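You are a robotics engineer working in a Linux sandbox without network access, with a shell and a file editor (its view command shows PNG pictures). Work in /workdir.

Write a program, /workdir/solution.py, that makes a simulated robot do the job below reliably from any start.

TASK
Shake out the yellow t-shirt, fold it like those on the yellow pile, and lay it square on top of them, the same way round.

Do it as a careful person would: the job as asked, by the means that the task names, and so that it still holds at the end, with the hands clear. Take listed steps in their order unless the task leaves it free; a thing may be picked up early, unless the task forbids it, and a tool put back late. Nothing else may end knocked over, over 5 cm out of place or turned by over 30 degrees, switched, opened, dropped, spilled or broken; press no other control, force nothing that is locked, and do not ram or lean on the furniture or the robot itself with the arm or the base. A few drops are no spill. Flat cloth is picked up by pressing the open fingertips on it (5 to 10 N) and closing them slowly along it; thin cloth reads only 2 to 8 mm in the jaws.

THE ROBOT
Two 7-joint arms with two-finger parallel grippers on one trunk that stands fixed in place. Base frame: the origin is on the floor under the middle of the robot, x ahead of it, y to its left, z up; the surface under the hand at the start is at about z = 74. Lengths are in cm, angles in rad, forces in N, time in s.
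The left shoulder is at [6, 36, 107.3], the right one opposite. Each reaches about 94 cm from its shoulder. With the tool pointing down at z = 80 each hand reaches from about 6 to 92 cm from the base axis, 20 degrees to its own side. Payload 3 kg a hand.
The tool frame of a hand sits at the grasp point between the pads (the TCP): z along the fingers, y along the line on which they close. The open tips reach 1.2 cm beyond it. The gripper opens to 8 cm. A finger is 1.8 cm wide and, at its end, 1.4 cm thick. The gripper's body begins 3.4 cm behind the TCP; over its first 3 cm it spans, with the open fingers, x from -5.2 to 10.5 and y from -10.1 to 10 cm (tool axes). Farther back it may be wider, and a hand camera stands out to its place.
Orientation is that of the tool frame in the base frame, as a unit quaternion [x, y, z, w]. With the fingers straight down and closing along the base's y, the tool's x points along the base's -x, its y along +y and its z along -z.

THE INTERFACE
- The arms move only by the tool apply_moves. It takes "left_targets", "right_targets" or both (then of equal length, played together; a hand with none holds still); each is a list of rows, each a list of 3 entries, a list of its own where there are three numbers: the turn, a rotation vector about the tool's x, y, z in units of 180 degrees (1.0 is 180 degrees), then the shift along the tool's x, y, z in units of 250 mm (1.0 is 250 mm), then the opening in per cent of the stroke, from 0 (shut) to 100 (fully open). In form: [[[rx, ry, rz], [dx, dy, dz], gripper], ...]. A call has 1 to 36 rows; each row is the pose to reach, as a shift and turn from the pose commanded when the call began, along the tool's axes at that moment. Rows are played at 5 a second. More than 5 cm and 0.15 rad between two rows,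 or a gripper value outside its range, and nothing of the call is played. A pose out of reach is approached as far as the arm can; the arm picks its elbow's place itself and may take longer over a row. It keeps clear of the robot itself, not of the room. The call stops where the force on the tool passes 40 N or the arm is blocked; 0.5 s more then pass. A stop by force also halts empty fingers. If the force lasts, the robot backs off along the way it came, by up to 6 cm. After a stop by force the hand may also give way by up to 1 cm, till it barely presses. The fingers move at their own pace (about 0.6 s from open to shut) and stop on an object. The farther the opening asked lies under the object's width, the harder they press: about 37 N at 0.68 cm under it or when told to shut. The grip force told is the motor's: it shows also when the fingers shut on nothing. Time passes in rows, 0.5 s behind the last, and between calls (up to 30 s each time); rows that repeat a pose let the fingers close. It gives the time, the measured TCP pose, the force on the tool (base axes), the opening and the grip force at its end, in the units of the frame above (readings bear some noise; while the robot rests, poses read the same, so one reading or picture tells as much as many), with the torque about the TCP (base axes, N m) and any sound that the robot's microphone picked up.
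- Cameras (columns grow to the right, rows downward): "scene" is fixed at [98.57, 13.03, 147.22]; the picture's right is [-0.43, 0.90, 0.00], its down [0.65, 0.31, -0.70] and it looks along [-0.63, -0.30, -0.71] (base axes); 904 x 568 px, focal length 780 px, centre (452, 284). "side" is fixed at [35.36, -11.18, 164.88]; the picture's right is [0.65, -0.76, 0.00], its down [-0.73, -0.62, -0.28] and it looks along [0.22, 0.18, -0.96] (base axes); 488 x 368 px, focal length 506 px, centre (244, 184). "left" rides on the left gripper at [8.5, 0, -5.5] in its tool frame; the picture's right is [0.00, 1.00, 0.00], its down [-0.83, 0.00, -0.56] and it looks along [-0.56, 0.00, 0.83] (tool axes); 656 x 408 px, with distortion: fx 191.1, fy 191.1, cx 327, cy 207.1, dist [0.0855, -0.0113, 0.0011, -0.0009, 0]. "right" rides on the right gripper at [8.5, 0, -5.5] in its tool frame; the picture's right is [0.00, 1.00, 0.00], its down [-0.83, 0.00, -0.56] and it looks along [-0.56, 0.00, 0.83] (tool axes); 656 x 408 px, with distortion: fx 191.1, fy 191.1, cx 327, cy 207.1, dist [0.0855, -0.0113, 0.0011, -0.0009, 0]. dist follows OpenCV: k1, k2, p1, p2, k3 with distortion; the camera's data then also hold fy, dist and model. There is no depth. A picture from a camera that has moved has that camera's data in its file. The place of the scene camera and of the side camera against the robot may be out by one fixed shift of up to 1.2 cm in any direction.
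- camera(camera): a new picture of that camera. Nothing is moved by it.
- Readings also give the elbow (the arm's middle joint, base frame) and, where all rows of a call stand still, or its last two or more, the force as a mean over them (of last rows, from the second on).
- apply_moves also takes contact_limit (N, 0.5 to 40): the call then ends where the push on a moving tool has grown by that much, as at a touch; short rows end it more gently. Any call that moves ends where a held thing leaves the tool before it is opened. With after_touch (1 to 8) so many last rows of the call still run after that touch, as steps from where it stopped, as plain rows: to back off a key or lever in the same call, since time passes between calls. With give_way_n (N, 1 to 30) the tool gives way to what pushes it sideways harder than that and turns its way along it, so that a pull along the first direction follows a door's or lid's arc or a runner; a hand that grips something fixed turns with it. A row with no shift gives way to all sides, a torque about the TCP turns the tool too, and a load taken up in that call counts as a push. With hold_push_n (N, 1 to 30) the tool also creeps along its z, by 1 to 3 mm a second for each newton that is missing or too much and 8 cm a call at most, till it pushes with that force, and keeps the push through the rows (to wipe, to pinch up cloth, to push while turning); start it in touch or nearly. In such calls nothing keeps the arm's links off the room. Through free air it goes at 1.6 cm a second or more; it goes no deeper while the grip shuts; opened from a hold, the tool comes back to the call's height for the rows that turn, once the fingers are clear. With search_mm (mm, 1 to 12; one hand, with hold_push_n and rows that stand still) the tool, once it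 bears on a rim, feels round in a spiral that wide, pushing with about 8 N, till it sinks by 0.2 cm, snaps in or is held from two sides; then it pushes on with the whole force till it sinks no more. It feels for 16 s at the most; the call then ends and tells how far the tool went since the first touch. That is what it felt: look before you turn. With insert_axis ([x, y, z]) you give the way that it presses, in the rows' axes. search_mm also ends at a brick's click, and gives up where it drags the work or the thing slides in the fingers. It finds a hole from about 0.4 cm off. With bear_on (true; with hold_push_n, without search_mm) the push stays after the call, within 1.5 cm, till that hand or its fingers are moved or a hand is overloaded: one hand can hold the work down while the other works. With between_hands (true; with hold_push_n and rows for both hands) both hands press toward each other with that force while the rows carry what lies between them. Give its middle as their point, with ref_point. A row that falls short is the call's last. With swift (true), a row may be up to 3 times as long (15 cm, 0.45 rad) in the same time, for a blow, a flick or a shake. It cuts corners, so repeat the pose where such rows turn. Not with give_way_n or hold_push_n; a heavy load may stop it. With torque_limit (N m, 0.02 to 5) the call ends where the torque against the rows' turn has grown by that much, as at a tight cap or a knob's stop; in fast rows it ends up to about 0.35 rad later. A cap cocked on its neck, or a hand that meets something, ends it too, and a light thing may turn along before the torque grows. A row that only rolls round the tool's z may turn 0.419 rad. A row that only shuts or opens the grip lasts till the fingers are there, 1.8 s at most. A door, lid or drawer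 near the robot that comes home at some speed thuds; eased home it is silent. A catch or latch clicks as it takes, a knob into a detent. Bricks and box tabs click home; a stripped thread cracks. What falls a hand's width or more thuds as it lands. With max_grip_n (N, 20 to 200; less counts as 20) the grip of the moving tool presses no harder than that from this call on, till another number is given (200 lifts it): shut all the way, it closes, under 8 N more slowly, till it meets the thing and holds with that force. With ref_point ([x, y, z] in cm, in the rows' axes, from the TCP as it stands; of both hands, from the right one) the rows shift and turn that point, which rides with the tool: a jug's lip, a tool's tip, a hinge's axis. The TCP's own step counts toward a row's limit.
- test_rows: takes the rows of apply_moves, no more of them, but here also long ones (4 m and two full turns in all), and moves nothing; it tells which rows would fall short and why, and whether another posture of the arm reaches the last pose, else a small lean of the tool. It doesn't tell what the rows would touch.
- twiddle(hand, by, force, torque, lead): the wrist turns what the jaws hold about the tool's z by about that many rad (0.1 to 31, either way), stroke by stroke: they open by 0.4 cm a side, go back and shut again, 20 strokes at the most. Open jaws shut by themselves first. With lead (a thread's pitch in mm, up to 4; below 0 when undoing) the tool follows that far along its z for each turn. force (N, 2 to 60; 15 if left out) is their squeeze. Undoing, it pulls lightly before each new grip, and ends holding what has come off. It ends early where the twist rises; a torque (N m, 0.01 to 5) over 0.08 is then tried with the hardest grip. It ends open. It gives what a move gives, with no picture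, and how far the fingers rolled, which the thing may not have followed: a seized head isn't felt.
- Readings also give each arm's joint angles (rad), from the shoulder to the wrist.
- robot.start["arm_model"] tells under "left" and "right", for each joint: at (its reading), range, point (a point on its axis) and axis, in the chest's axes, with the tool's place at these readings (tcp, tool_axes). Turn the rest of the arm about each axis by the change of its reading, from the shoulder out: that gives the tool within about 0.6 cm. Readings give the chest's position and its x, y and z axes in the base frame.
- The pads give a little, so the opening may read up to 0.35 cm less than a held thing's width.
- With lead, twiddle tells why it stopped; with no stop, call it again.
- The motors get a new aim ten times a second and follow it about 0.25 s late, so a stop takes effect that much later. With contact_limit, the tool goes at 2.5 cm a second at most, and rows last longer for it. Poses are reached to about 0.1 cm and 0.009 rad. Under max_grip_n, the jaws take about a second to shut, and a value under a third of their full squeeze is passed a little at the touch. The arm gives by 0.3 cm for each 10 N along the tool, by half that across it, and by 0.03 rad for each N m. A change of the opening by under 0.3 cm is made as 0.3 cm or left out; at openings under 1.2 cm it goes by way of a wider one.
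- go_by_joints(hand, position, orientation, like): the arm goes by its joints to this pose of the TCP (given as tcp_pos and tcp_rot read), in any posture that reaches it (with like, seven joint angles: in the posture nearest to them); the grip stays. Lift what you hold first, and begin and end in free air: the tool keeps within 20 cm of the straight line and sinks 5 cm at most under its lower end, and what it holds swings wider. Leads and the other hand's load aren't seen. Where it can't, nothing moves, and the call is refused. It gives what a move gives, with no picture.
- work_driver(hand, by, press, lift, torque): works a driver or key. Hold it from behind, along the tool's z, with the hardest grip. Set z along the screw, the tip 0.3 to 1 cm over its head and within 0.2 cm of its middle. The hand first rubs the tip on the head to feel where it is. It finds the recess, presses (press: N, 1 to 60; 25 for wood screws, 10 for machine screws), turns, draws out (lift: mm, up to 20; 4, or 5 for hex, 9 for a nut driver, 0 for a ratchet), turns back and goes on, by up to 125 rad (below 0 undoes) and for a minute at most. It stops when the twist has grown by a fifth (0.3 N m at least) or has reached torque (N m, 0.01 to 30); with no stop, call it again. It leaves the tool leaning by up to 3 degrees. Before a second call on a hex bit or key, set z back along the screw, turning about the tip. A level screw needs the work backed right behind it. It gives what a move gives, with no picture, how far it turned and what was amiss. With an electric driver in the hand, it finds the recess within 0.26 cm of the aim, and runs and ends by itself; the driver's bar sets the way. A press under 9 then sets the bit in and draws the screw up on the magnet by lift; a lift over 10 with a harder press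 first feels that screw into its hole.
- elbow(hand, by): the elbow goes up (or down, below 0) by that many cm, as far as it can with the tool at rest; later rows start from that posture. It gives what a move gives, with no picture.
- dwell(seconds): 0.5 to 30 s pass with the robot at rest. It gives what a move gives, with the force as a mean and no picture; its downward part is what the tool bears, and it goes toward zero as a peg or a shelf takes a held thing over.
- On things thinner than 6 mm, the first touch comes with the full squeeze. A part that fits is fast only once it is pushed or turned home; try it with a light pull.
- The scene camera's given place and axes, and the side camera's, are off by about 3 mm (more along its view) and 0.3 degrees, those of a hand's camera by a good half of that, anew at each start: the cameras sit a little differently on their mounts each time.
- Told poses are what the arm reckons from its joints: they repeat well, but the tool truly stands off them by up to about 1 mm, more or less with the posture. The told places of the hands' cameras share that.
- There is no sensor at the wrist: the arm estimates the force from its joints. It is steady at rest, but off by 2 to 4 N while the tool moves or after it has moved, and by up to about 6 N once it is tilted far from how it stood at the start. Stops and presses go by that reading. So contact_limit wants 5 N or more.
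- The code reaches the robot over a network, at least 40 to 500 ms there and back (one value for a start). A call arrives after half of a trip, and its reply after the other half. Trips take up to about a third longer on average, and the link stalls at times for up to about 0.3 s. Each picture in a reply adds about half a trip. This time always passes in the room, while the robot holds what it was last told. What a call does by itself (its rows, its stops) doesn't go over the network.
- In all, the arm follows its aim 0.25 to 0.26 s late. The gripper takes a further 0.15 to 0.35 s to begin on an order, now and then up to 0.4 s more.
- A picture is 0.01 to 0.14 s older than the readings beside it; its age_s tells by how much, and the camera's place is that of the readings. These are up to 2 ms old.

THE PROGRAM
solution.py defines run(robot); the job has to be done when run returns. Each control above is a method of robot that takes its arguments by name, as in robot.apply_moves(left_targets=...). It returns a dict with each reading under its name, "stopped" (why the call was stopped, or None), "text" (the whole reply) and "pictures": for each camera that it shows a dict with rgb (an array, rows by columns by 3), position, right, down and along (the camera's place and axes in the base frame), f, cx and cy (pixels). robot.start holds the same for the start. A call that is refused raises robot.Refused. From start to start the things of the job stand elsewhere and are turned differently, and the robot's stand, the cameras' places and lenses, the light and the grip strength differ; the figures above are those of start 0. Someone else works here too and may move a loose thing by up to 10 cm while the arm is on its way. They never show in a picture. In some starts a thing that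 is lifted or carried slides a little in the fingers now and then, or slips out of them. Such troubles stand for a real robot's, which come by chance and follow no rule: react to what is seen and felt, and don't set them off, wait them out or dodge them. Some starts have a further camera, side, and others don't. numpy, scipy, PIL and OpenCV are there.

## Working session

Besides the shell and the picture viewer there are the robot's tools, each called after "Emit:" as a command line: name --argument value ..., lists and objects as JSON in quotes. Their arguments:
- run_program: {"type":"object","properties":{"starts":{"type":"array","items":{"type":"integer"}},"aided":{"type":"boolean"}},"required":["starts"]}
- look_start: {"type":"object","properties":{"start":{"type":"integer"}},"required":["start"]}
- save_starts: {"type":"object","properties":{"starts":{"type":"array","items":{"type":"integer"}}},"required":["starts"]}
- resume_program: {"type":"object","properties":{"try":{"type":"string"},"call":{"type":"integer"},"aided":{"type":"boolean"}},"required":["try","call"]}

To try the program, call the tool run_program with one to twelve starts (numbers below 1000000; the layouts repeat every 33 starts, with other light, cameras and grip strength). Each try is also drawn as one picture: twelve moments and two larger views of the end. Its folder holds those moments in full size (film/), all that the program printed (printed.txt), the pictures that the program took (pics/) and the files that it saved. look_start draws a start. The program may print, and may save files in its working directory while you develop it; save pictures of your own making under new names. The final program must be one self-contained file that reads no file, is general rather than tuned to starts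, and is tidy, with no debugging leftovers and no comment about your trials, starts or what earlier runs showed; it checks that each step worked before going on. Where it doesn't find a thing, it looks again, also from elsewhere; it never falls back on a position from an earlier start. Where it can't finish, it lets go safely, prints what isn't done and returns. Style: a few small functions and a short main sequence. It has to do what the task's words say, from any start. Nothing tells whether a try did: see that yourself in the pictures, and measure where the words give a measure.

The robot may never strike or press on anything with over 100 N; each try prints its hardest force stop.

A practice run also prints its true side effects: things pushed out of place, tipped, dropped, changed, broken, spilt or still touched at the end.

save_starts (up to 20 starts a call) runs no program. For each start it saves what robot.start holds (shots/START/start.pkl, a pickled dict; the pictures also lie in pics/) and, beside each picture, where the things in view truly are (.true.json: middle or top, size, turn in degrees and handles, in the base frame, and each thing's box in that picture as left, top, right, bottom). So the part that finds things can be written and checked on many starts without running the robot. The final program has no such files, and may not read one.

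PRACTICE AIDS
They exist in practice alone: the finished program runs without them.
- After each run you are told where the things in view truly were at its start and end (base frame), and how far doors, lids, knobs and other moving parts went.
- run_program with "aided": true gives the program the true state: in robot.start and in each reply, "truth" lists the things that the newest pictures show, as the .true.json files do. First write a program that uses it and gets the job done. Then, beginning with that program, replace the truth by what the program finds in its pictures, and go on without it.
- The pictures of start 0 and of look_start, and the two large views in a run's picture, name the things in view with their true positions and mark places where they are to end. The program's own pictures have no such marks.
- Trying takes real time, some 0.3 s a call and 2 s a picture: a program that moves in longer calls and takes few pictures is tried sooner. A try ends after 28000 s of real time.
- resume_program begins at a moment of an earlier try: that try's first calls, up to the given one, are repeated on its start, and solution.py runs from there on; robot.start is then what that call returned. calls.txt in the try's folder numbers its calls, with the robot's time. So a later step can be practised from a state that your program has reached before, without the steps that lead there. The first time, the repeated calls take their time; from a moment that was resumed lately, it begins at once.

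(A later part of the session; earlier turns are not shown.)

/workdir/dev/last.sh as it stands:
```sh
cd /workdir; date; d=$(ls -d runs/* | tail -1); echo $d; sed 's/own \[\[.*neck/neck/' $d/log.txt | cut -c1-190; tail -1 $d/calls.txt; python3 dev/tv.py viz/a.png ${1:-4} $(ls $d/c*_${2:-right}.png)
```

```bash
BOX=32,38,0.13 sh /workdir/dev/last.sh 3
```

```text
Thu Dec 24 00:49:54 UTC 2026
runs/008_start0
[1] t=66.6 w=19 n=2 l:[36.9, 30.4, 77.0] y-1.61 L0.10 F[0.2, -0.8, 1.5] o0.4 r:[37.0, -19.1, 77.0] y0.00 L0.01 F[1.6, -0.8, 3.1] o0.32 
[2] t=68.4 w=28 n=3 l:[36.9, 30.4, 85.0] y-1.61 L0.12 F[0.1, -0.6, 0.5] o3.6 r:[36.9, -19.1, 85.0] y0.00 L0.01 F[1.2, -0.8, 0.8] o3.62 
[3] t=70.2 w=31 n=4 swift l:[55.1, 23.6, 116.0] y0.00 L0.20 F[0.8, 1.4, 0.5] o7.97 r:[54.7, -12.4, 116.1] y0.00 L0.20 F[0.9, -2.3, 0.5] o7.99 
[4] look left neck [56.6, 22.0, 74.2] open 0.65 top 77.7{}
[5] look right neck [56.6, 22.0, 74.2] open 0.65 top 77.7{}
fit [56.0, 22.0] -134.8 {'collar': (1.0, 1.0), 'shoulder': (1.0, 0.5), 'sleeve': (1.0, 0.3), 'cuff': (1.0, 0.0), 'armpit': (0.8, 0.0), 'side': (0.8, 0.0), 'hem': (0.1, 0.0)}
[6] t=74.2 w=37 n=4 swift l:[39.7, 26.9, 84.2] y-0.78 L0.00 F[0.6, 0.8, 1.4] o4.37 r:[63.3, 7.9, 84.2] y-0.78 L0.00 F[0.7, -0.8, -0.9] o4.39 
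[7] t=75.8 w=42 n=3 l:[39.7, 26.9, 76.6] y-0.78 L0.00 F[1.3, 0.5, 3.6] o4.37 r:[63.3, 7.9, 76.7] y-0.78 L0.00 F[0.2, -0.2, 1.3] o4.39 
[8] t=80.3 w=66 n=11 hold_push_n l:[39.7, 26.8, 75.6] y-0.78 L0.01 F[1.2, -0.1, 7.2] o0.31 r:[63.3, 7.9, 75.4] y-0.78 L0.01 F[1.3, -0.8, 6.5] o0.34 
[9] t=84.1 w=92 n=13 l:[60.8, 20.6, 123.5] y-1.68 L0.00 F[0.0, 0.1, 0.7] o0.31 r:[61.0, -9.5, 123.4] y-1.68 L0.00 F[2.4, 0.7, 0.3] o0.32 
[10] t=87.7 w=113 n=8 swift l:[60.9, 20.6, 121.5] y-1.68 L0.00 F[0.2, -1.5, 1.3] o0.31 r:[61.0, -9.3, 121.3] y-1.68 L0.00 F[2.0, 0.1, -0.5] o0.32 
[11] t=94.7 w=159 n=30 l:[38.3, 20.8, 75.7] y-1.68 L0.00 F[1.5, -0.3, 2.3] o0.31 r:[38.3, -9.4, 75.7] y-1.68 L0.00 F[2.6, -0.6, 3.8] o0.32 
[12] t=96.9 w=171 n=3 l:[38.3, 20.8, 83.7] y-1.68 L0.00 F[0.7, -1.2, 1.7] o3.6 r:[38.3, -9.3, 83.7] y-1.68 L0.00 F[2.1, -0.8, 1.0] o3.62 
[13] t=99.2 w=174 n=5 swift l:[54.9, 23.7, 115.8] y0.00 L0.20 F[1.8, -0.2, 1.0] o7.97 r:[55.1, -12.4, 115.6] y0.00 L0.20 F[1.2, -1.7, -1.2] o7.99 
[14] look left neck [44.3, 4.5, 74.6] open 0.8 top 77.6{}
[15] look right neck [44.3, 4.5, 74.6] open 0.8 top 77.6{}
fit [29.9, 2.8] 8.1 {'collar': (0.0, 0.0), 'shoulder': (0.0, 0.0), 'sleeve': (0.0, 0.0), 'cuff': (0.6, 0.0), 'armpit': (0.8, 0.3), 'side': (1.0, 0.1), 'hem': (1.0, 0.9)}
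[16] t=103.9 w=180 n=5 swift l:[37.6, 19.1, 83.9] y-1.43 L0.00 F[1.4, 1.1, 3.0] o4.37 r:[39.5, -11.0, 83.9] y1.71 L0.00 F[0.8, -0.4, 0.1] o4.39 
[17] t=105.5 w=183 n=3 l:[37.6, 19.2, 76.3] y-1.43 L0.00 F[-0.7, 0.8, 1.9] o4.37 r:[39.4, -11.0, 76.3] y1.71 L0.00 F[-0.3, -0.5, 1.2] o4.39 
[18] t=110.3 w=207 n=11 hold_push_n l:[37.7, 19.2, 75.6] y-1.43 L0.01 F[0.6, -1.4, 7.6] o0.32 r:[39.5, -11.0, 75.4] y1.71 L0.00 F[0.8, -0.8, 6.6] o0.31 
[19] t=114.1 w=227 n=13 l:[61.1, 20.9, 123.5] y-1.49 L0.00 F[0.2, 0.2, 0.3] o0.32 r:[60.9, -9.2, 123.5] y1.65 L0.00 F[1.6, -1.6, 0.8] o0.31 
[20] t=117.7 w=244 n=8 swift l:[61.1, 20.9, 121.4] y-1.49 L0.00 F[1.8, 0.2, 1.0] o0.32 r:[60.9, -9.4, 121.5] y1.65 L0.00 F[0.4, -0.5, 0.8] o0.31 
[21] t=120.1 w=255 n=30 l:[69.4, 21.0, 122.2] y-1.49 L0.00 F[2.5, -0.1, 1.1] o0.32 MISS 55.6 r:[68.6, -9.3, 122.2] y1.65 L0.00 F[1.9, -0.7, 0.7] o0.31 MISS 55.2 
r_force: 36.8
right_joint angles: [2.859, -0.915, -1.607, 0.977, -0.988, 1.892, -0.873]
right_elbow: [32.51, -35.1, 126.29]
right hand out of reach, approached as far as the arm can: row 2 (row 2: joint 1 at its end (1 is at the shoulder); short by 0.7 cm and 0.0 rad)
left joints allow a turn about the tool's z of: [2.618, -3.316]
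right joints allow a turn about the tool's z of: [2.967, -2.793]
chest position: [-0.01, -0.01, 107.29]
chest axes: [[1.0, 0.0, 0.0], [0.0, 1.0, 0.0], [0.0, 0.0, 1.0]]
SETBACK the left hand fell short
46 120.1 s apply_moves
```

View /workdir/viz/a.png

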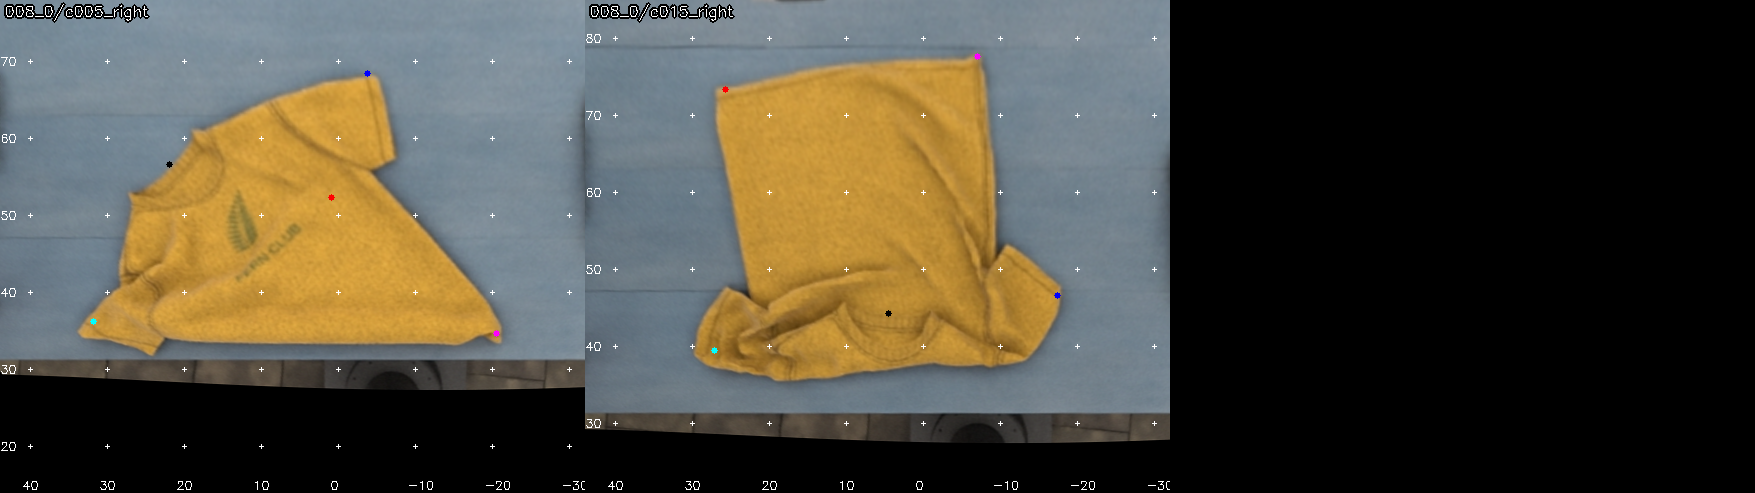

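```bash
cd /workdir; ls; ls dev; wc -l dev/*.py; cat dev/p_core.py
```

```text
__pycache__
dev
pics
runs
shots
solution.py
start0
viz
e1.py
e2.py
e3.py
e4.py
e_base.py
e_fold.py
fake.py
last.sh
lib0.py
lib1.py
mk.sh
mont.py
p_core.py
p_fit.py
p_log.py
tops.py
tv.py
vis.py
   17 dev/e1.py
   37 dev/e2.py
   82 dev/e3.py
   13 dev/e4.py
   39 dev/e_base.py
   49 dev/e_fold.py
   31 dev/fake.py
   82 dev/lib0.py
   33 dev/lib1.py
   21 dev/mont.py
  291 dev/p_core.py
   67 dev/p_fit.py
   18 dev/p_log.py
    8 dev/tops.py
   25 dev/tv.py
   31 dev/vis.py
  844 total
import cv2
import numpy as np
from scipy import ndimage, optimize
from scipy.spatial.transform import Rotation as Rot

# Lengths are in cm and angles in rad, in the base frame.
HANDS = ("left", "right")
SIDE = {"left": 1.0, "right": -1.0}
OTHER = {"left": "right", "right": "left"}
SHOULDER = {hand: np.array([6.0, 36.0 * SIDE[hand], 107.3]) for hand in HANDS}
UPPER_ARM, FOREARM, WRIST_OFFSET, TOOL_LENGTH = 32.7, 39.3, 8.8, 20.7
WRIST_RANGE = (25.0, 70.0)          # usable distances of the wrist from the shoulder
TIP = 1.2                           # the fingertips end this far beyond the TCP
TABLE = 74.0
FINGERS_DOWN = Rot.from_quat([0, 1, 0, 0])
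X, Y, Z, YAW, LEAN, GRIP = 0, 1, 2, 3, slice(4, 6), 6    # a hand's pose is one such vector


class Setback(Exception):
    """A step did not work; the shirt has to be looked at anew."""


def unit(v):
    v = np.asarray(v, float)
    return v / max(np.linalg.norm(v), 1e-9)


def heading(angle):
    return np.array([np.cos(angle), np.sin(angle)])


def angle_of(v):
    return float(np.arctan2(v[1], v[0]))


def across(v):
    return np.array([-v[1], v[0]])


def wrap(angle):
    return (angle + np.pi) % (2 * np.pi) - np.pi


# ---------------------------------------------------------------- the arms

def rotation(pose):
    """Fingers down, turned by the yaw, then swung toward the horizontal lean vector."""
    lean_x, lean_y = pose[LEAN]
    return Rot.from_rotvec([lean_y, -lean_x, 0]) * Rot.from_euler("z", pose[YAW]) * FINGERS_DOWN


def finger_axis(lean):
    tilt = np.hypot(*lean)
    return np.array([*(np.sinc(tilt / np.pi) * np.asarray(lean)), -np.cos(tilt)])


def wrist_place(hand, pose):
    axis = finger_axis(pose[LEAN])
    flange = pose[:3] - TOOL_LENGTH * axis
    back = SHOULDER[hand] - flange
    return flange + WRIST_OFFSET * unit(back - (back @ axis) * axis)


def overreach(hand, pose):
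    """How far the wrist would be beyond (+) or short of (-) its range."""
    distance = np.linalg.norm(wrist_place(hand, pose) - SHOULDER[hand])
    return distance - np.clip(distance, *WRIST_RANGE)


def within_reach(hand, pose):
    """The pose, leant along the arm's direction by as much as it takes to reach it."""
    pose = pose.copy()
    way = np.sign(overreach(hand, pose))
    step = 0.02 * way * unit(pose[:2] - SHOULDER[hand][:2])
    for _ in range(70):
        if way * overreach(hand, pose) <= 0:
            break
        pose[LEAN] += step
    return pose


def arm_balls(hand, pose):
    """Centres and radii of balls that cover the arm, with its elbow up."""
    shoulder, wrist = SHOULDER[hand], wrist_place(hand, pose)
    span = min(np.linalg.norm(wrist - shoulder), UPPER_ARM + FOREARM - 0.1)
    out = unit(wrist - shoulder)
    along = (span ** 2 + UPPER_ARM ** 2 - FOREARM ** 2) / (2 * span)
    elbow = shoulder + along * out + np.sqrt(max(UPPER_ARM ** 2 - along ** 2, 0)) * unit([0, 0, 1] - out[2] * out)
    tool = [(0, 0, -1, 2), (0, -7, -7, 4), (0, 7, -7, 4), (0, 0, -7, 4.5), (8.5, 0, -5.5, 3),
            (0, 0, -13, 6.5), (0, 0, -20, 6), (0, 0, -25, 5)]
    tool = np.array(tool, float)
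    centres = np.vstack([pose[:3] + rotation(pose).apply(tool[:, :3]), np.linspace(wrist, elbow, 6)])
    return centres, np.r_[tool[:, 3], np.full(6, 9.0)]


def clearance(poses):
    (a, ra), (b, rb) = (arm_balls(hand, poses[hand]) for hand in HANDS)
    return (np.linalg.norm(a[:, None] - b[None], axis=2) - ra[:, None] - rb[None]).min()


def yaw_room(hand, xy, yaw):
    """How far the last joint is from its stops."""
    turned = SIDE[hand] * (yaw - angle_of(xy - SHOULDER[hand][:2]))
    return min(turned + 3.6, 2.05 - turned)


def to(xy=None, z=None, yaw=None, lean=None, grip=None):
    """A way point; what is left out stays as it was."""
    parts = [(xy, 2), (z, 1), (yaw, 1), (lean, 2), (grip, 1)]
    return np.concatenate([np.full(n, np.nan) if v is None else np.reshape(v, n) for v, n in parts]).astype(float)


class Arms:
    """Moves both hands through way points and keeps track of what they were told and hold."""

    def __init__(self, robot):
        self.robot, self.reply = robot, robot.start
        self.pose = {hand: np.r_[np.zeros(6), 100 * self.opening(hand) / 8].clip(0, 100) for hand in HANDS}
        self.holding = set()
        for hand in HANDS:  #DEV
            if self.reply[hand + "_finger_force"] > 10: self.holding.add(hand); self.pose[hand][GRIP] = 0  #DEV
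        for hand in HANDS:
            self.pose[hand][YAW] = -0.8 * SIDE[hand] + angle_of(self.place(hand) - SHOULDER[hand])
            self.read_pose(hand)

    def place(self, hand):
        return np.array(self.reply[hand + "_tcp_pos"], float)

    def opening(self, hand):
        return self.reply[hand + "_opening"]

    def read_pose(self, hand):
        pose, turn = self.pose[hand], Rot.from_quat(self.reply[hand + "_tcp_rot"])
        axis = turn.apply([0, 0, 1.0])
        pose[:3], pose[LEAN] = self.place(hand), unit(axis[:2]) * np.arccos(np.clip(-axis[2], -1, 1))
        pose[YAW] -= (rotation(pose).inv() * turn).as_rotvec()[2]

    def path(self, ways, step, turn):
        """Rows for all hands through their way points, each within the step and the turn."""
        rows, now = [], {hand: self.pose[hand] for hand in ways}
        last = dict(now)
        for i in range(max(map(len, ways.values()))):
            goal = {hand: np.where(np.isnan(way[i]), now[hand], way[i]) if i < len(way) else now[hand]
                    for hand, way in ways.items()}
            size = lambda a, b: max(max(np.linalg.norm((a[h] - b[h])[:3]) / step,
                                        (rotation(a[h]).inv() * rotation(b[h])).magnitude() / turn) for h in ways)
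            count = int(np.ceil(max(size(now, goal), *[abs((goal[h] - now[h])[YAW]) / turn for h in ways], 1) - 1e-6))
            for k in range(1, count + 1):
                row = {h: within_reach(h, now[h] + (goal[h] - now[h]) * k / count) for h in ways}
                parts = int(np.ceil(max(size(last, row) / 1.02, 1)))
                rows += [{h: last[h] + (row[h] - last[h]) * j / parts for h in ways} for j in range(1, parts + 1)]
                last = row
            now = goal
        return rows

    def play(self, rows, **options):
        targets = {}
        for hand in rows[0]:
            back = rotation(self.pose[hand]).inv()
            targets[hand + "_targets"] = [[((back * rotation(row[hand])).as_rotvec() / np.pi).tolist(),
                                           (back.apply((row[hand] - self.pose[hand])[:3]) / 25).tolist(),
                                           float(np.clip(row[hand][GRIP], 0, 100))] for row in rows]
        self.reply = self.robot.apply_moves(**targets, **options)
        for hand in rows[0]:
            self.pose[hand] = rows[-1][hand].copy()
            if self.reply["stopped"] or "hold_push_n" in options or self.miss(hand, rows[-1]) > 1.5:
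                self.read_pose(hand)
        log_move(self, rows, options)  #DEV
        return self.reply["stopped"]

    def miss(self, hand, row):
        return np.linalg.norm(self.place(hand) - row[hand][:3])

    def move(self, ways, speed=24.0, **options):
        """Plays the way points at that many cm a second and checks that all went well."""
        if speed > 24:
            options["swift"] = True
        rows = self.path(ways, speed / 5, 0.42 if speed > 24 else 0.14)
        gap = min(clearance({**self.pose, **row}) for row in rows)
        if gap < min(1.0, clearance(self.pose) - 0.5):
            raise Setback(f"the arms would come too close ({gap:.1f})")
        for first in range(0, len(rows), 36):
            stopped = self.play(rows[first:first + 36], **options)
            if stopped:
                raise Setback(stopped)
        for hand in ways:
            if self.miss(hand, rows[-1]) > 3:
                raise Setback(f"the {hand} hand fell short")
        for hand in self.holding:
            if self.opening(hand) < 0.05:
                raise Setback(f"the {hand} hand holds nothing")

    def picture(self, camera):
        reply = self.robot.camera(camera=camera)
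        log_look(self, camera, reply)  #DEV
        return reply["pictures"][camera]


def grip_pose(hand, xy, jaws, z=TABLE, camera_to=None):
    """The pose for a pinch at xy with the jaws closing about along that direction, both tips level."""
    best = None
    for off in np.radians([0, 15, -15, 30, -30, 45, -45, 60, -60, 75, -75, 90]):
        for yaw in wrap(angle_of(jaws) - np.pi / 2 + off) + np.pi * np.arange(-2, 3):
            if yaw_room(hand, xy, yaw) < 0.2:
                continue
            for tilt in sorted(np.arange(-0.6, 0.33, 0.04), key=abs):
                lean = tilt * heading(yaw)
                pose = np.r_[np.r_[xy, z] - TIP * finger_axis(lean), yaw, lean, 0]
                if overreach(hand, pose) == 0:
                    cost = 2 * abs(off) + 2 * abs(tilt) + 0.1 * abs(yaw)
                    if camera_to is not None:
                        cost += 0.5 * heading(yaw) @ camera_to
                    if best is None or cost < best[0]:
                        best = cost, pose
                    break
    if best is None:
        raise Setback(f"the {hand} hand cannot reach the cloth")
    return best[1]


def pinch(arms, poses, width=55, height=1.4, push=7):
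    """Presses the open fingertips on the cloth and shuts them slowly."""
    above = {h: pose + [0, 0, 9, 0, 0, 0, width] for h, pose in poses.items()}
    arms.move({h: [pose] for h, pose in above.items()}, speed=50 if not arms.holding & set(poses) else 24)
    arms.move({h: [to(z=poses[h][Z] + height + 1.5), to(z=poses[h][Z] + height)] for h in poses})
    grips = [width] * 6 + list(np.linspace(width, 0, 6)[1:])
    stopped = arms.play([{h: np.r_[arms.pose[h][:GRIP], g] for h in poses} for g in grips], hold_push_n=push)
    if stopped:
        arms.play([{h: np.r_[arms.pose[h][:GRIP], 0] for h in poses}])
    arms.holding |= set(poses)


def let_go(arms, hands, rise=8, width=45):
    arms.holding -= set(hands)
    arms.move({h: [to(grip=width), to(z=arms.pose[h][Z] + rise)] for h in hands})


# ---------------------------------------------------------------- seeing

CELL = 0.25                         # the table is mapped in cells of this size
MAP_ORIGIN, MAP_SHAPE = np.array([10.0, -80.0]), (460, 720)


def to_cell(xy):
    return np.round((np.asarray(xy) - MAP_ORIGIN) / CELL).astype(int)


def places(mask):
    return np.argwhere(mask) * CELL + MAP_ORIGIN


GRID = places(np.ones(MAP_SHAPE, bool)).reshape(*MAP_SHAPE, 2)


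def project(picture, points):
    """Pixel columns and rows of points; far outside the picture for those out of view."""
    rays = points - picture["position"]
    depth = np.maximum(rays @ picture["along"], 1e-3)
    x, y = rays @ picture["right"] / depth, rays @ picture["down"] / depth
    r2 = x * x + y * y
    k1, k2, p1, p2, k3 = picture.get("dist", np.zeros(5))
    gain = 1 + k1 * r2 + k2 * r2 ** 2 + k3 * r2 ** 3
    x, y = x * gain + 2 * p1 * x * y + p2 * (r2 + 2 * x * x), y * gain + p1 * (r2 + 2 * y * y) + 2 * p2 * x * y
    u, v = picture["f"] * x + picture["cx"], picture.get("fy", picture["f"]) * y + picture["cy"]
    return np.where(r2 < 4, u, -99).astype(np.float32), np.where(r2 < 4, v, -99).astype(np.float32)


def top_view(picture, z=TABLE + 0.3):
    """The picture as a map of the level plane at that height; black where nothing is seen."""
    u, v = project(picture, np.dstack([GRID, np.full(MAP_SHAPE, z)]))
    return cv2.remap(picture["rgb"], u, v, cv2.INTER_LINEAR).astype(np.float32)


def yellow(view):
    red, green, blue = np.moveaxis(view, -1, 0)
    return (red - blue > 0.3 * (red + blue) + 4) & (green > 0.55 * red) & (green < 0.95 * red)


def blobs(mask, least):
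    """The connected parts of the mask with at least that area, holes filled, the largest first."""
    labels, count = ndimage.label(ndimage.binary_opening(mask, iterations=1))
    areas = np.bincount(labels.ravel())[1:] * CELL ** 2
    return [ndimage.binary_fill_holes(labels == i + 1) for i in np.argsort(-areas) if areas[i] >= least]


def tip_toward(points, direction, inset=2.0):
    """A spot just inside the cloth's farthest tip in that direction, and the way the tip points."""
    end = points[np.argmax(points @ direction)]
    near = points[np.linalg.norm(points - end, axis=1) < 4.5]
    axis = unit(end - near.mean(0))
    return end - inset * axis, axis
```

```bash
cd /workdir; cat dev/p_fit.py dev/p_log.py dev/e_base.py dev/e_fold.py
```

```text
# ---------------------------------------------------------------- the shirt's cut

# Half the outline of the flat shirt, as (sideways, down) from the back of the neck.
CUT = np.array([(0, 0), (5.7, -1), (15.2, 3.2), (27.3, 10.3), (21.7, 19.7), (17.7, 18.5), (17.6, 46.5), (0, 46.5)])
PARTS = ("collar", "shoulder", "sleeve", "cuff", "armpit", "side", "hem")


def outline():
    """Points along the whole outline, their outward normals, and the part and side of each."""
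    points, normals, names = [], [], []
    for side in (1, -1):
        for part, a, b in zip(PARTS, CUT, CUT[1:]):
            count = int(np.linalg.norm(b - a) * 1.5)
            points += list((a + (b - a) * (np.arange(count)[:, None] + 0.5) / count) * [side, 1])
            normals += [-across(unit(b - a)) * [side, 1]] * count
            names += [(part, side)] * count
    return np.array(points), np.array(normals), names


OUTLINE, NORMALS, NAMES = outline()


class Frame:
    """Where a garment lies: the back of its neck and the direction from there to its hem."""

    def __init__(self, neck, angle):
        self.neck, self.angle = np.array(neck, float), float(angle)
        self.down = heading(angle)
        self.sideways = across(self.down)

    def at(self, points):
        return self.neck + np.asarray(points, float) @ [self.sideways, self.down]

    def local(self, points):
        return (points - self.neck) @ np.transpose([self.sideways, self.down])


def sample(field, points):
    return ndimage.map_coordinates(field, ((points - MAP_ORIGIN) / CELL).T, order=1, mode="nearest")


def edge_distance(mask):
    """Distance to the mask's edge, negative inside."""
    return CELL * np.where(mask, 0.5 - ndimage.distance_transform_edt(mask), ndimage.distance_transform_edt(~mask) - 0.5)


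def fit_shirt(mask):
    """The frame in which most of the flat outline lies on the mask's edge, and the share of each part that does."""
    coarse, reach = cv2.GaussianBlur(mask[::2, ::2].astype(np.float32), (0, 0), 0.8), 64
    inner = OUTLINE - [0, 22]
    best = (-np.inf, None)
    for angle in np.radians(np.arange(0, 360, 4)):
        frame, kernel = Frame((0, 0), angle), np.zeros((2 * reach + 1,) * 2, np.float32)
        for sign in (1, -1):
            np.add.at(kernel, tuple(np.round(frame.at(inner + 0.9 * sign * NORMALS) / (2 * CELL)).astype(int).T + reach), -sign)
        score = cv2.filter2D(coarse, -1, kernel, borderType=cv2.BORDER_CONSTANT)
        cell = np.unravel_index(score.argmax(), score.shape)
        if score[cell] > best[0]:
            best = score[cell], np.r_[MAP_ORIGIN + 2 * CELL * np.array(cell) - 22 * frame.down, angle]
    distance = edge_distance(mask)
    found = optimize.least_squares(lambda p: sample(distance, Frame(p[:2], p[2]).at(OUTLINE)), best[1],
                                   loss="arctan", f_scale=0.8, x_scale=[1, 1, 0.05]).x
    frame = Frame(found[:2], found[2])
    on_edge = (sample(distance, frame.at(OUTLINE - 1.3 * NORMALS)) < 0) & (sample(distance, frame.at(OUTLINE + 1.3 * NORMALS)) > 0)
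    return frame, {name: np.mean([hit for hit, n in zip(on_edge, NAMES) if n == name]) for name in set(NAMES)}
import time, pickle  #DEV
_T0 = time.time(); _LOG = open("log.txt", "w"); _N = [0]; _TRUTH = [None]; _ROBOT = [None]  #DEV
def log(*a):  #DEV
    print(*a, file=_LOG, flush=True)  #DEV
def _r(v): return np.round(np.asarray(v, float), 1).tolist()  #DEV
def log_move(arms, rows, options):  #DEV
    _N[0] += 1; r = arms.reply  #DEV
    log(f"[{_N[0]}] t={r['t']:.1f} w={time.time()-_T0:.0f} n={len(rows)}", *options, *[f"{h[0]}:{_r(r[h+'_tcp_pos'])} y{arms.pose[h][3]:.2f} L{np.hypot(*arms.pose[h][4:6]):.2f} F{_r(r[h+'_contact_force'])} o{r[h+'_opening']}" + (f" MISS {arms.miss(h, rows[-1]):.1f}" if arms.miss(h, rows[-1]) > 1.5 else "") for h in rows[0]], "STOP " + r["stopped"][:90] if r["stopped"] else "")  #DEV
    if not r["stopped"] and "hold_push_n" not in options and any(arms.miss(h, rows[-1]) > 1.5 for h in rows[0]): log(r["text"][-500:])  #DEV
def log_look(arms, camera, reply):  #DEV
    _N[0] += 1; s = ""  #DEV
    for t in reply.get("truth") or []:  #DEV
        if t["name"] == "yellow t-shirt":  #DEV
            _TRUTH[0] = t; s = f"own {t['own_corners']} neck {t['neck']} open {t['lies_open']} top {t['top_z']}" + str({k: v for k, v in t.items() if k not in ('own_corners', 'neck', 'lies_open', 'top_z', 'name', 'centre', 'corners', 'box')})  #DEV
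    p = reply["pictures"][camera]  #DEV
    cv2.imwrite(f"c{_N[0]:03d}_{camera}.png", p["rgb"][..., ::-1])  #DEV
    import json; json.dump({**{k: np.asarray(v).tolist() for k, v in p.items() if k != "rgb"}, "truth": _TRUTH[0] if s else None}, open(f"c{_N[0]:03d}_{camera}.json", "w"))  #DEV
    log(f"[{_N[0]}] look {camera}", s)  #DEV

class Site: pass

def watch_pose(xy, z=TABLE + 42, tilt=-0.2):
    return to(xy, z, 0.0, (tilt, 0), 100)

def park(site, hand):
    return to((42, (site.y if SIDE[hand] * site.y > 0 else 0) + SIDE[hand] * 48), 112, 0.0, (0, 0))

def cloth_in(site, picture, z=TABLE + 0.5):
    view = top_view(picture, z)
    zone = (GRID[..., Y] > site.pile[1] + 14) & (GRID[..., Y] < site.pile[1] + 86) & (GRID[..., X] > site.edge)
    return blobs(yellow(view) & zone, 30)[0]

def trail(arms, site, hand):
    """hang, lay the tail on the table, grab it with the other hand"""
    s, other = SIDE[hand], OTHER[hand]
    start, end = np.array([site.x, site.y - s * 14]), np.array([site.x, site.y + s * 28])
    arms.move({other: [park(site, other)], hand: [to(z=TABLE + 20)]})
    arms.move({hand: [to(start, TABLE + 66, 0.0, (0, 0)), to(), to(), to(z=TABLE + 58), to(end, TABLE + 20, lean=(0, 0))]})
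    arms.move({other: [watch_pose(start + [-4, -s * 4], TABLE + 34)]}, speed=50)
    points = places(cloth_in(site, arms.picture(other)))
    spot, axis = tip_toward(points, unit(start - end))
    length = np.linalg.norm(spot - end) + 0.5 * 20
    log("tail", spot, axis, "length", length)
    pinch(arms, {other: grip_pose(other, spot, across(axis), camera_to=axis)})
    return length

def pair(site, x, z, width, y=None):
    y = site.y if y is None else y
    return {h: to((x, y + SIDE[h] * width / 2), z, lean=(0, 0)) for h in HANDS}

def ways(*pairs):
    return {h: [p[h] for p in pairs] for h in HANDS}

def survey(arms, site):
    arms.move({h: [watch_pose((site.edge + 24, site.y + SIDE[h] * 18))] for h in HANDS}, speed=50)
    return [arms.picture(h) for h in HANDS]

def make_site(px, py):
    site = Site(); site.pile = [px, py]
    site.edge = site.pile[0] - 25
    site.y = np.clip(10, site.pile[1] + 42, site.pile[1] + 49)
    site.x = max(site.edge + 18, 46)
    return site

def see(arms, site):
    pics = survey(arms, site)
    return cloth_in(site, pics[0], TABLE + 0.3) & cloth_in(site, pics[1], TABLE + 0.3)

def show_fit(frame, parts):
    log("fit", _r(frame.neck), round(np.degrees(wrap(frame.angle)), 1), {p: (round(float(parts[p, 1]), 1), round(float(parts[p, -1]), 1)) for p in PARTS})

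def snap(mask, spot, inward, inset=1.6):
    line = spot + np.arange(-4, 10, 0.1)[:, None] * inward
    return line[np.argmax(sample(edge_distance(mask), line) < -inset)]

def shoulders(arms, site, mask, frame, u=15.0, v=4.8):
    spots = sorted([snap(mask, frame.at((s * u, v)), frame.down) for s in (1, -1)], key=lambda p: -p[1])
    pinch(arms, {h: grip_pose(h, p, frame.down) for h, p in zip(HANDS, spots)})
    turn = wrap(np.pi / 2 - angle_of(spots[0] - spots[1]))
    yaws = {h: arms.pose[h][YAW] + turn for h in HANDS}
    w = 2 * u
    L = 46.5 - v
    top = TABLE + L + 8
    def pr(x, z):
        return {h: to((x, site.y + SIDE[h] * w / 2), z, yaws[h], (0, 0)) for h in HANDS}
    xe = site.edge + 2.5 + v
    arms.move(ways({h: to(z=TABLE + 12) for h in HANDS}, pr(site.x + 12, top)))
    arms.move(ways(*[pr(site.x + 12, top + dz) for dz in (10, 10, -2, -2) * 2]), speed=65)
    far = xe + L + 6
    arms.move(ways(pr(far, top), pr(far, top), pr(far, TABLE + L + 2), pr(xe + 4, TABLE + 2.5), pr(xe, TABLE + 2)))
    let_go(arms, HANDS)


def side_fold(arms, site, frame, side, line=10.6):
    """side: sign of u"""
    src = np.array([(25.2, 10.9), (16.2, 44.5)])
    hands = ["right", "left"] if frame.at((side * 20, 20))[1] > frame.at((0, 20))[1] else ["left", "right"]
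    poses = {h: grip_pose(h, frame.at(p * [side, 1]), frame.sideways) for h, p in zip(hands, src)}
    pinch(arms, poses)
    way = {h: [] for h in hands}
    for h, p in zip(hands, src):
        r = p[0] - line
        for a in np.radians([25, 55, 90, 125, 155, 180]):
            way[h].append(to(frame.at((side * (line + (r - 0.5) * np.cos(a)), p[1])), TABLE + 1.2 + 0.8 * r * np.sin(a) + 1.0 * a / np.pi))
    arms.move(way, speed=15)
    let_go(arms, hands, width=35)
```

```bash
cd /workdir; cat dev/e3.py dev/e4.py dev/mk.sh dev/last.sh dev/tv.py dev/fake.py dev/vis.py dev/mont.py; ls runs
```

```text
class Site: pass

def watch_pose(xy, z=TABLE + 42, tilt=-0.2):
    return to(xy, z, 0.0, (tilt, 0), 100)

def park(site, hand):
    return to((42, (site.y if SIDE[hand] * site.y > 0 else 0) + SIDE[hand] * 48), 112, 0.0, (0, 0))

def cloth_in(site, picture, z=TABLE + 0.5):
    view = top_view(picture, z)
    zone = (GRID[..., Y] > site.pile[1] + 14) & (GRID[..., Y] < site.pile[1] + 86) & (GRID[..., X] > site.edge)
    return blobs(yellow(view) & zone, 30)[0]

def trail(arms, site, hand):
    """hang, lay the tail on the table, grab it with the other hand"""
    s, other = SIDE[hand], OTHER[hand]
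    start, end = np.array([site.x, site.y - s * 14]), np.array([site.x, site.y + s * 28])
    arms.move({other: [park(site, other)], hand: [to(z=TABLE + 20)]})
    arms.move({hand: [to(start, TABLE + 66, 0.0, (0, 0)), to(), to(), to(z=TABLE + 58), to(end, TABLE + 20, lean=(0, 0))]})
    arms.move({other: [watch_pose(start + [-4, -s * 4], TABLE + 34)]}, speed=50)
    points = places(cloth_in(site, arms.picture(other)))
    spot, axis = tip_toward(points, unit(start - end))
    length = np.linalg.norm(spot - end) + 0.5 * 20
    log("tail", spot, axis, "length", length)
    pinch(arms, {other: grip_pose(other, spot, across(axis), camera_to=axis)})
    return length

def pair(site, x, z, width, y=None):
    y = site.y if y is None else y
    return {h: to((x, y + SIDE[h] * width / 2), z, lean=(0, 0)) for h in HANDS}

def ways(*pairs):
    return {h: [p[h] for p in pairs] for h in HANDS}

def survey(arms, site):
    arms.move({h: [watch_pose((site.edge + 24, site.y + SIDE[h] * 18))] for h in HANDS}, speed=50)
    return [arms.picture(h) for h in HANDS]

def run(robot):
    arms = Arms(robot)
    site = Site()
    site.pile = [t for t in robot.start["truth"] if t["name"].startswith("folded")][0]["centre"]
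    site.edge = site.pile[0] - 25
    site.y = np.clip(10, site.pile[1] + 42, site.pile[1] + 49)
    site.x = max(site.edge + 18, 46)
    try:
        pics = survey(arms, site)
        points = places(cloth_in(site, pics[0]) & cloth_in(site, pics[1]))
        spot, axis = tip_toward(points, unit([-0.6, 1]), 2.5)
        hand = "left"
        pinch(arms, {hand: grip_pose(hand, spot, across(axis), camera_to=axis)})
        length = trail(arms, site, hand)
        if length < 50:
            let_go(arms, [hand]); hand = OTHER[hand]
            length = trail(arms, site, hand)
        w = min(length - 3, 56)
        far = min(site.edge + 44, 82)
        near = max(site.edge + 6, 36)
        arms.move(ways(pair(site, site.x, TABLE + 25, w - 6), pair(site, far, TABLE + 42, w), pair(site, far, TABLE + 42, w), pair(site, far, TABLE + 34, w), pair(site, near, TABLE + 8, w)))
        pics = [arms.picture(h) for h in ("side", "left", "right")]
        t = _TRUTH[0]
        own = np.array(t["own_corners"])
        hem_hand = min(HANDS, key=lambda h: np.linalg.norm(own[:2] - arms.place(h), axis=1).min())
        let_go(arms, [hem_hand])
        arms.move({hem_hand: [watch_pose((near + 14, site.y + SIDE[hem_hand] * 10))]}, speed=50)
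        points = places(cloth_in(site, arms.picture(hem_hand)))
        spot, axis = tip_toward(points, np.array([1.0, 0]))
        log("third", hem_hand, spot, axis)
        pinch(arms, {hem_hand: grip_pose(hem_hand, spot, across(axis))})
        w = 48
        top = TABLE + 54
        arms.move(ways(pair(site, site.x + 8, TABLE + 25, 42), {h: to(yaw=0.0) for h in HANDS}, pair(site, site.x + 12, top, w)))
        arms.picture("scene")
        arms.move(ways(*[pair(site, site.x + 12 + dx, top + dz, w) for dx, dz in [(0, 10), (0, 10), (0, -2), (0, -2)] * 2]), speed=65)
        arms.picture("scene")
        far = min(site.edge + 52, 84)
        arms.move(ways(pair(site, far, top - 6, w), pair(site, far, top - 6, w), pair(site, far, top - 14, w), pair(site, near + 6, TABLE + 2.5, w)))
        let_go(arms, HANDS)
        survey(arms, site)
    except Setback as e:
        log("SETBACK", e); print("SETBACK", e)
def run(robot):
    arms = Arms(robot)
    site = make_site(56, -43.3)
    try:
        arms.move({h: [to(z=TABLE + 3)] for h in arms.holding})
        let_go(arms, list(arms.holding))
        mask = see(arms, site); frame, parts = fit_shirt(mask); show_fit(frame, parts)
        shoulders(arms, site, mask, frame)
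        mask = see(arms, site); frame, parts = fit_shirt(mask); show_fit(frame, parts)
        shoulders(arms, site, mask, frame)
        mask = see(arms, site); frame, parts = fit_shirt(mask); show_fit(frame, parts)
    except Setback as e:
        log("SETBACK", e); print("SETBACK", e)
cd /workdir; cat dev/p_core.py dev/p_fit.py dev/p_log.py dev/e_base.py dev/e_fold.py "$@" > solution.py; python3 -m py_compile solution.py; date
cd /workdir; date; d=$(ls -d runs/* | tail -1); echo $d; sed 's/own \[\[.*neck/neck/' $d/log.txt | cut -c1-190; tail -1 $d/calls.txt; python3 dev/tv.py viz/a.png ${1:-4} $(ls $d/c*_${2:-right}.png)
"""tv.py out cols file... : top views centred on the shirt, with true key points"""
import sys; sys.path.insert(0,'/workdir/dev')
from vis import *; from mont import montage
import os
out,cols=sys.argv[1],int(sys.argv[2])
hx,hy,res=[float(v) for v in os.environ.get('BOX','32,38,0.2').split(',')]
ims=[];fs=sys.argv[3:]
for f in fs:
    p=load(f); t=p.get('truth')
    if 'C' in os.environ: c=[float(v) for v in os.environ['C'].split(',')]
    elif t: c=t['centre']
    else:
        big=top(p,74.3,20,110,-30,70,0.5,False).astype(float); b,g,r=np.moveaxis(big,-1,0)
        m=((r-b>0.3*(r+b)+4)&(g>0.55*r)&(g<0.95*r)).astype(np.uint8)
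        n,lab,st,ce=cv2.connectedComponentsWithStats(m)
        ok=[i for i in range(1,n) if st[i,4]>400]
        i=min(ok,key=lambda i:ce[i][0]) if ok else 0
        c=[110-ce[i][1]*0.5,70-ce[i][0]*0.5]
    x1,y1=round(c[0]+hx),round(c[1]+hy)
    im=top(p,z=float(os.environ.get('Z',74.3)),x0=x1-2*hx,x1=x1,y0=y1-2*hy,y1=y1,res=res)
    if t and not os.environ.get('NOT'):
        for q,col in zip(t['own_corners']+[t['neck']],[(0,0,255),(255,0,255),(255,0,0),(255,255,0),(0,0,0)]):
            cv2.circle(im,(int((y1-q[1])/res),int((x1-q[0])/res)),3,col,-1)
    ims.append(im)
cv2.imwrite(out,montage(ims,cols,labels=[f.split('runs/')[-1].replace('start','').replace('.png','') for f in fs]))
"""A kinematic stand-in for the robot, to catch crashes and clearance/reach problems before a real try."""
import pickle, numpy as np, json, glob
from scipy.spatial.transform import Rotation as Rot
class Fake:
    class Refused(Exception): pass
    def __init__(s, n):
        s.start=pickle.load(open(f'/workdir/shots/{n}/start.pkl','rb'))
        th={}
        for f in glob.glob(f'/workdir/shots/{n}/pics/*.true.json'):
            for t in json.load(open(f))['things']: th[(t['name'],tuple(t['centre']))]=t
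        s.start['truth']=sorted(th.values(),key=lambda t:-t['centre'][2])
        s.r=dict(s.start)
    def apply_moves(s, **kw):
        r=dict(s.r); n=0
        for h in ('left','right'):
            rows=kw.get(h+'_targets')
            if rows is None: continue
            assert 1<=len(rows)<=36
            k=3 if kw.get('swift') else 1
            prev=(Rot.identity(),np.zeros(3))
            for rv,d,g in rows:
                q=Rot.from_rotvec(np.array(rv)*np.pi); d=np.array(d)*25
                assert np.linalg.norm(d-prev[1])<=5*k and (prev[0].inv()*q).magnitude()<=0.15*k and 0<=g<=100,(h,d-prev[1],(prev[0].inv()*q).magnitude())
                prev=(q,d)
            R=Rot.from_quat(r[h+'_tcp_rot'])
            r[h+'_tcp_pos']=(np.array(r[h+'_tcp_pos'])+R.apply(d)).tolist(); r[h+'_tcp_rot']=(R*q).as_quat().tolist()
            if 'hold_push_n' in kw: r[h+'_tcp_pos'][2]=75.4
            r[h+'_opening']=max(0.3,g*0.08); n=len(rows)
        r['t']+=n*0.2+0.8; r['stopped']=None
        s.r=r; return r
    def camera(s,camera): return {'pictures':{camera:s.start['pictures'][camera]},'truth':s.start['truth']}
import json, cv2, numpy as np
def load(path):
    d=json.load(open(path.replace('.png','.json')))
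    for k in ('position','right','down','along','dist'):
        if k in d: d[k]=np.array(d[k],float)
    d['rgb']=cv2.imread(path)[...,::-1].copy()
    return d
def project(p,P):
    q=P-p['position']
    z=q@p['along']; zz=np.maximum(z,1e-3)
    x=(q@p['right'])/zz; y=(q@p['down'])/zz
    r2=x*x+y*y
    ok=(z>1)&(r2<4.0)
    if 'dist' in p:
        k1,k2,p1,p2,k3=p['dist']
        s=1+k1*r2+k2*r2**2+k3*r2**3
        x,y=x*s+2*p1*x*y+p2*(r2+2*x*x), y*s+p1*(r2+2*y*y)+2*p2*x*y
    return np.where(ok,p['f']*x+p['cx'],-99),np.where(ok,p.get('fy',p['f'])*y+p['cy'],-99)
def top(p,z=74.3,x0=10,x1=130,y0=-70,y1=90,res=0.2,grid=True):
    xs=np.arange(x1,x0,-res); ys=np.arange(y1,y0,-res)
    X,Y=np.meshgrid(xs,ys,indexing='ij')
    u,v=project(p,np.dstack([X,Y,np.full_like(X,z)]))
    im=cv2.remap(p['rgb'],u.astype(np.float32),v.astype(np.float32),cv2.INTER_CUBIC)[...,::-1].copy()
    if grid:
        for x in range(int(np.ceil(x0/10))*10,int(x1),10):
            r=int((x1-x)/res); cv2.putText(im,str(x),(0,r+4),0,0.4,(255,255,255),1)
            for y in range(int(np.ceil(y0/10))*10,int(y1),10):
                cv2.drawMarker(im,(int((y1-y)/res),r),(255,255,255),cv2.MARKER_CROSS,5,1)
        for y in range(int(np.ceil(y0/10))*10,int(y1),10):
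            cv2.putText(im,str(y),(int((y1-y)/res)-8,im.shape[0]-4),0,0.4,(255,255,255),1)
    return im
import sys, cv2, numpy as np
def montage(ims, cols, w=None, labels=None):
    if w is None: w=ims[0].shape[1]
    out=[]
    for i,im in enumerate(ims):
        if im.ndim==2: im=cv2.cvtColor(im,cv2.COLOR_GRAY2BGR)
        h=int(round(im.shape[0]*w/im.shape[1]))
        im=cv2.resize(im,(w,h),interpolation=cv2.INTER_AREA if w<im.shape[1] else cv2.INTER_CUBIC)
        if labels is not None:
            cv2.putText(im,str(labels[i]),(4,16),0,0.5,(0,0,0),3);cv2.putText(im,str(labels[i]),(4,16),0,0.5,(255,255,255),1)
        out.append(im)
    H=max(i.shape[0] for i in out)
    rows=(len(out)+cols-1)//cols
    M=np.zeros((rows*H,cols*w,3),np.uint8)
    for i,im in enumerate(out):
        r,c=divmod(i,cols); M[r*H:r*H+im.shape[0],c*w:(c+1)*w]=im
    return M
if __name__=='__main__':
    out,cols,w=sys.argv[1],int(sys.argv[2]),int(sys.argv[3])
    fs=sys.argv[4:]
    cv2.imwrite(out,montage([cv2.imread(f) for f in fs],cols,w,['/'.join(f.split('/')[-3::2]) for f in fs]))
003_start0
004_start0
005_start0
005_start11
005_start28
005_start6
006_start0
006_start1
006_start10
006_start17
006_start19
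006_start2
006_start24
006_start25
006_start3
006_start31
006_start4
006_start7
007_start0
008_start0
```

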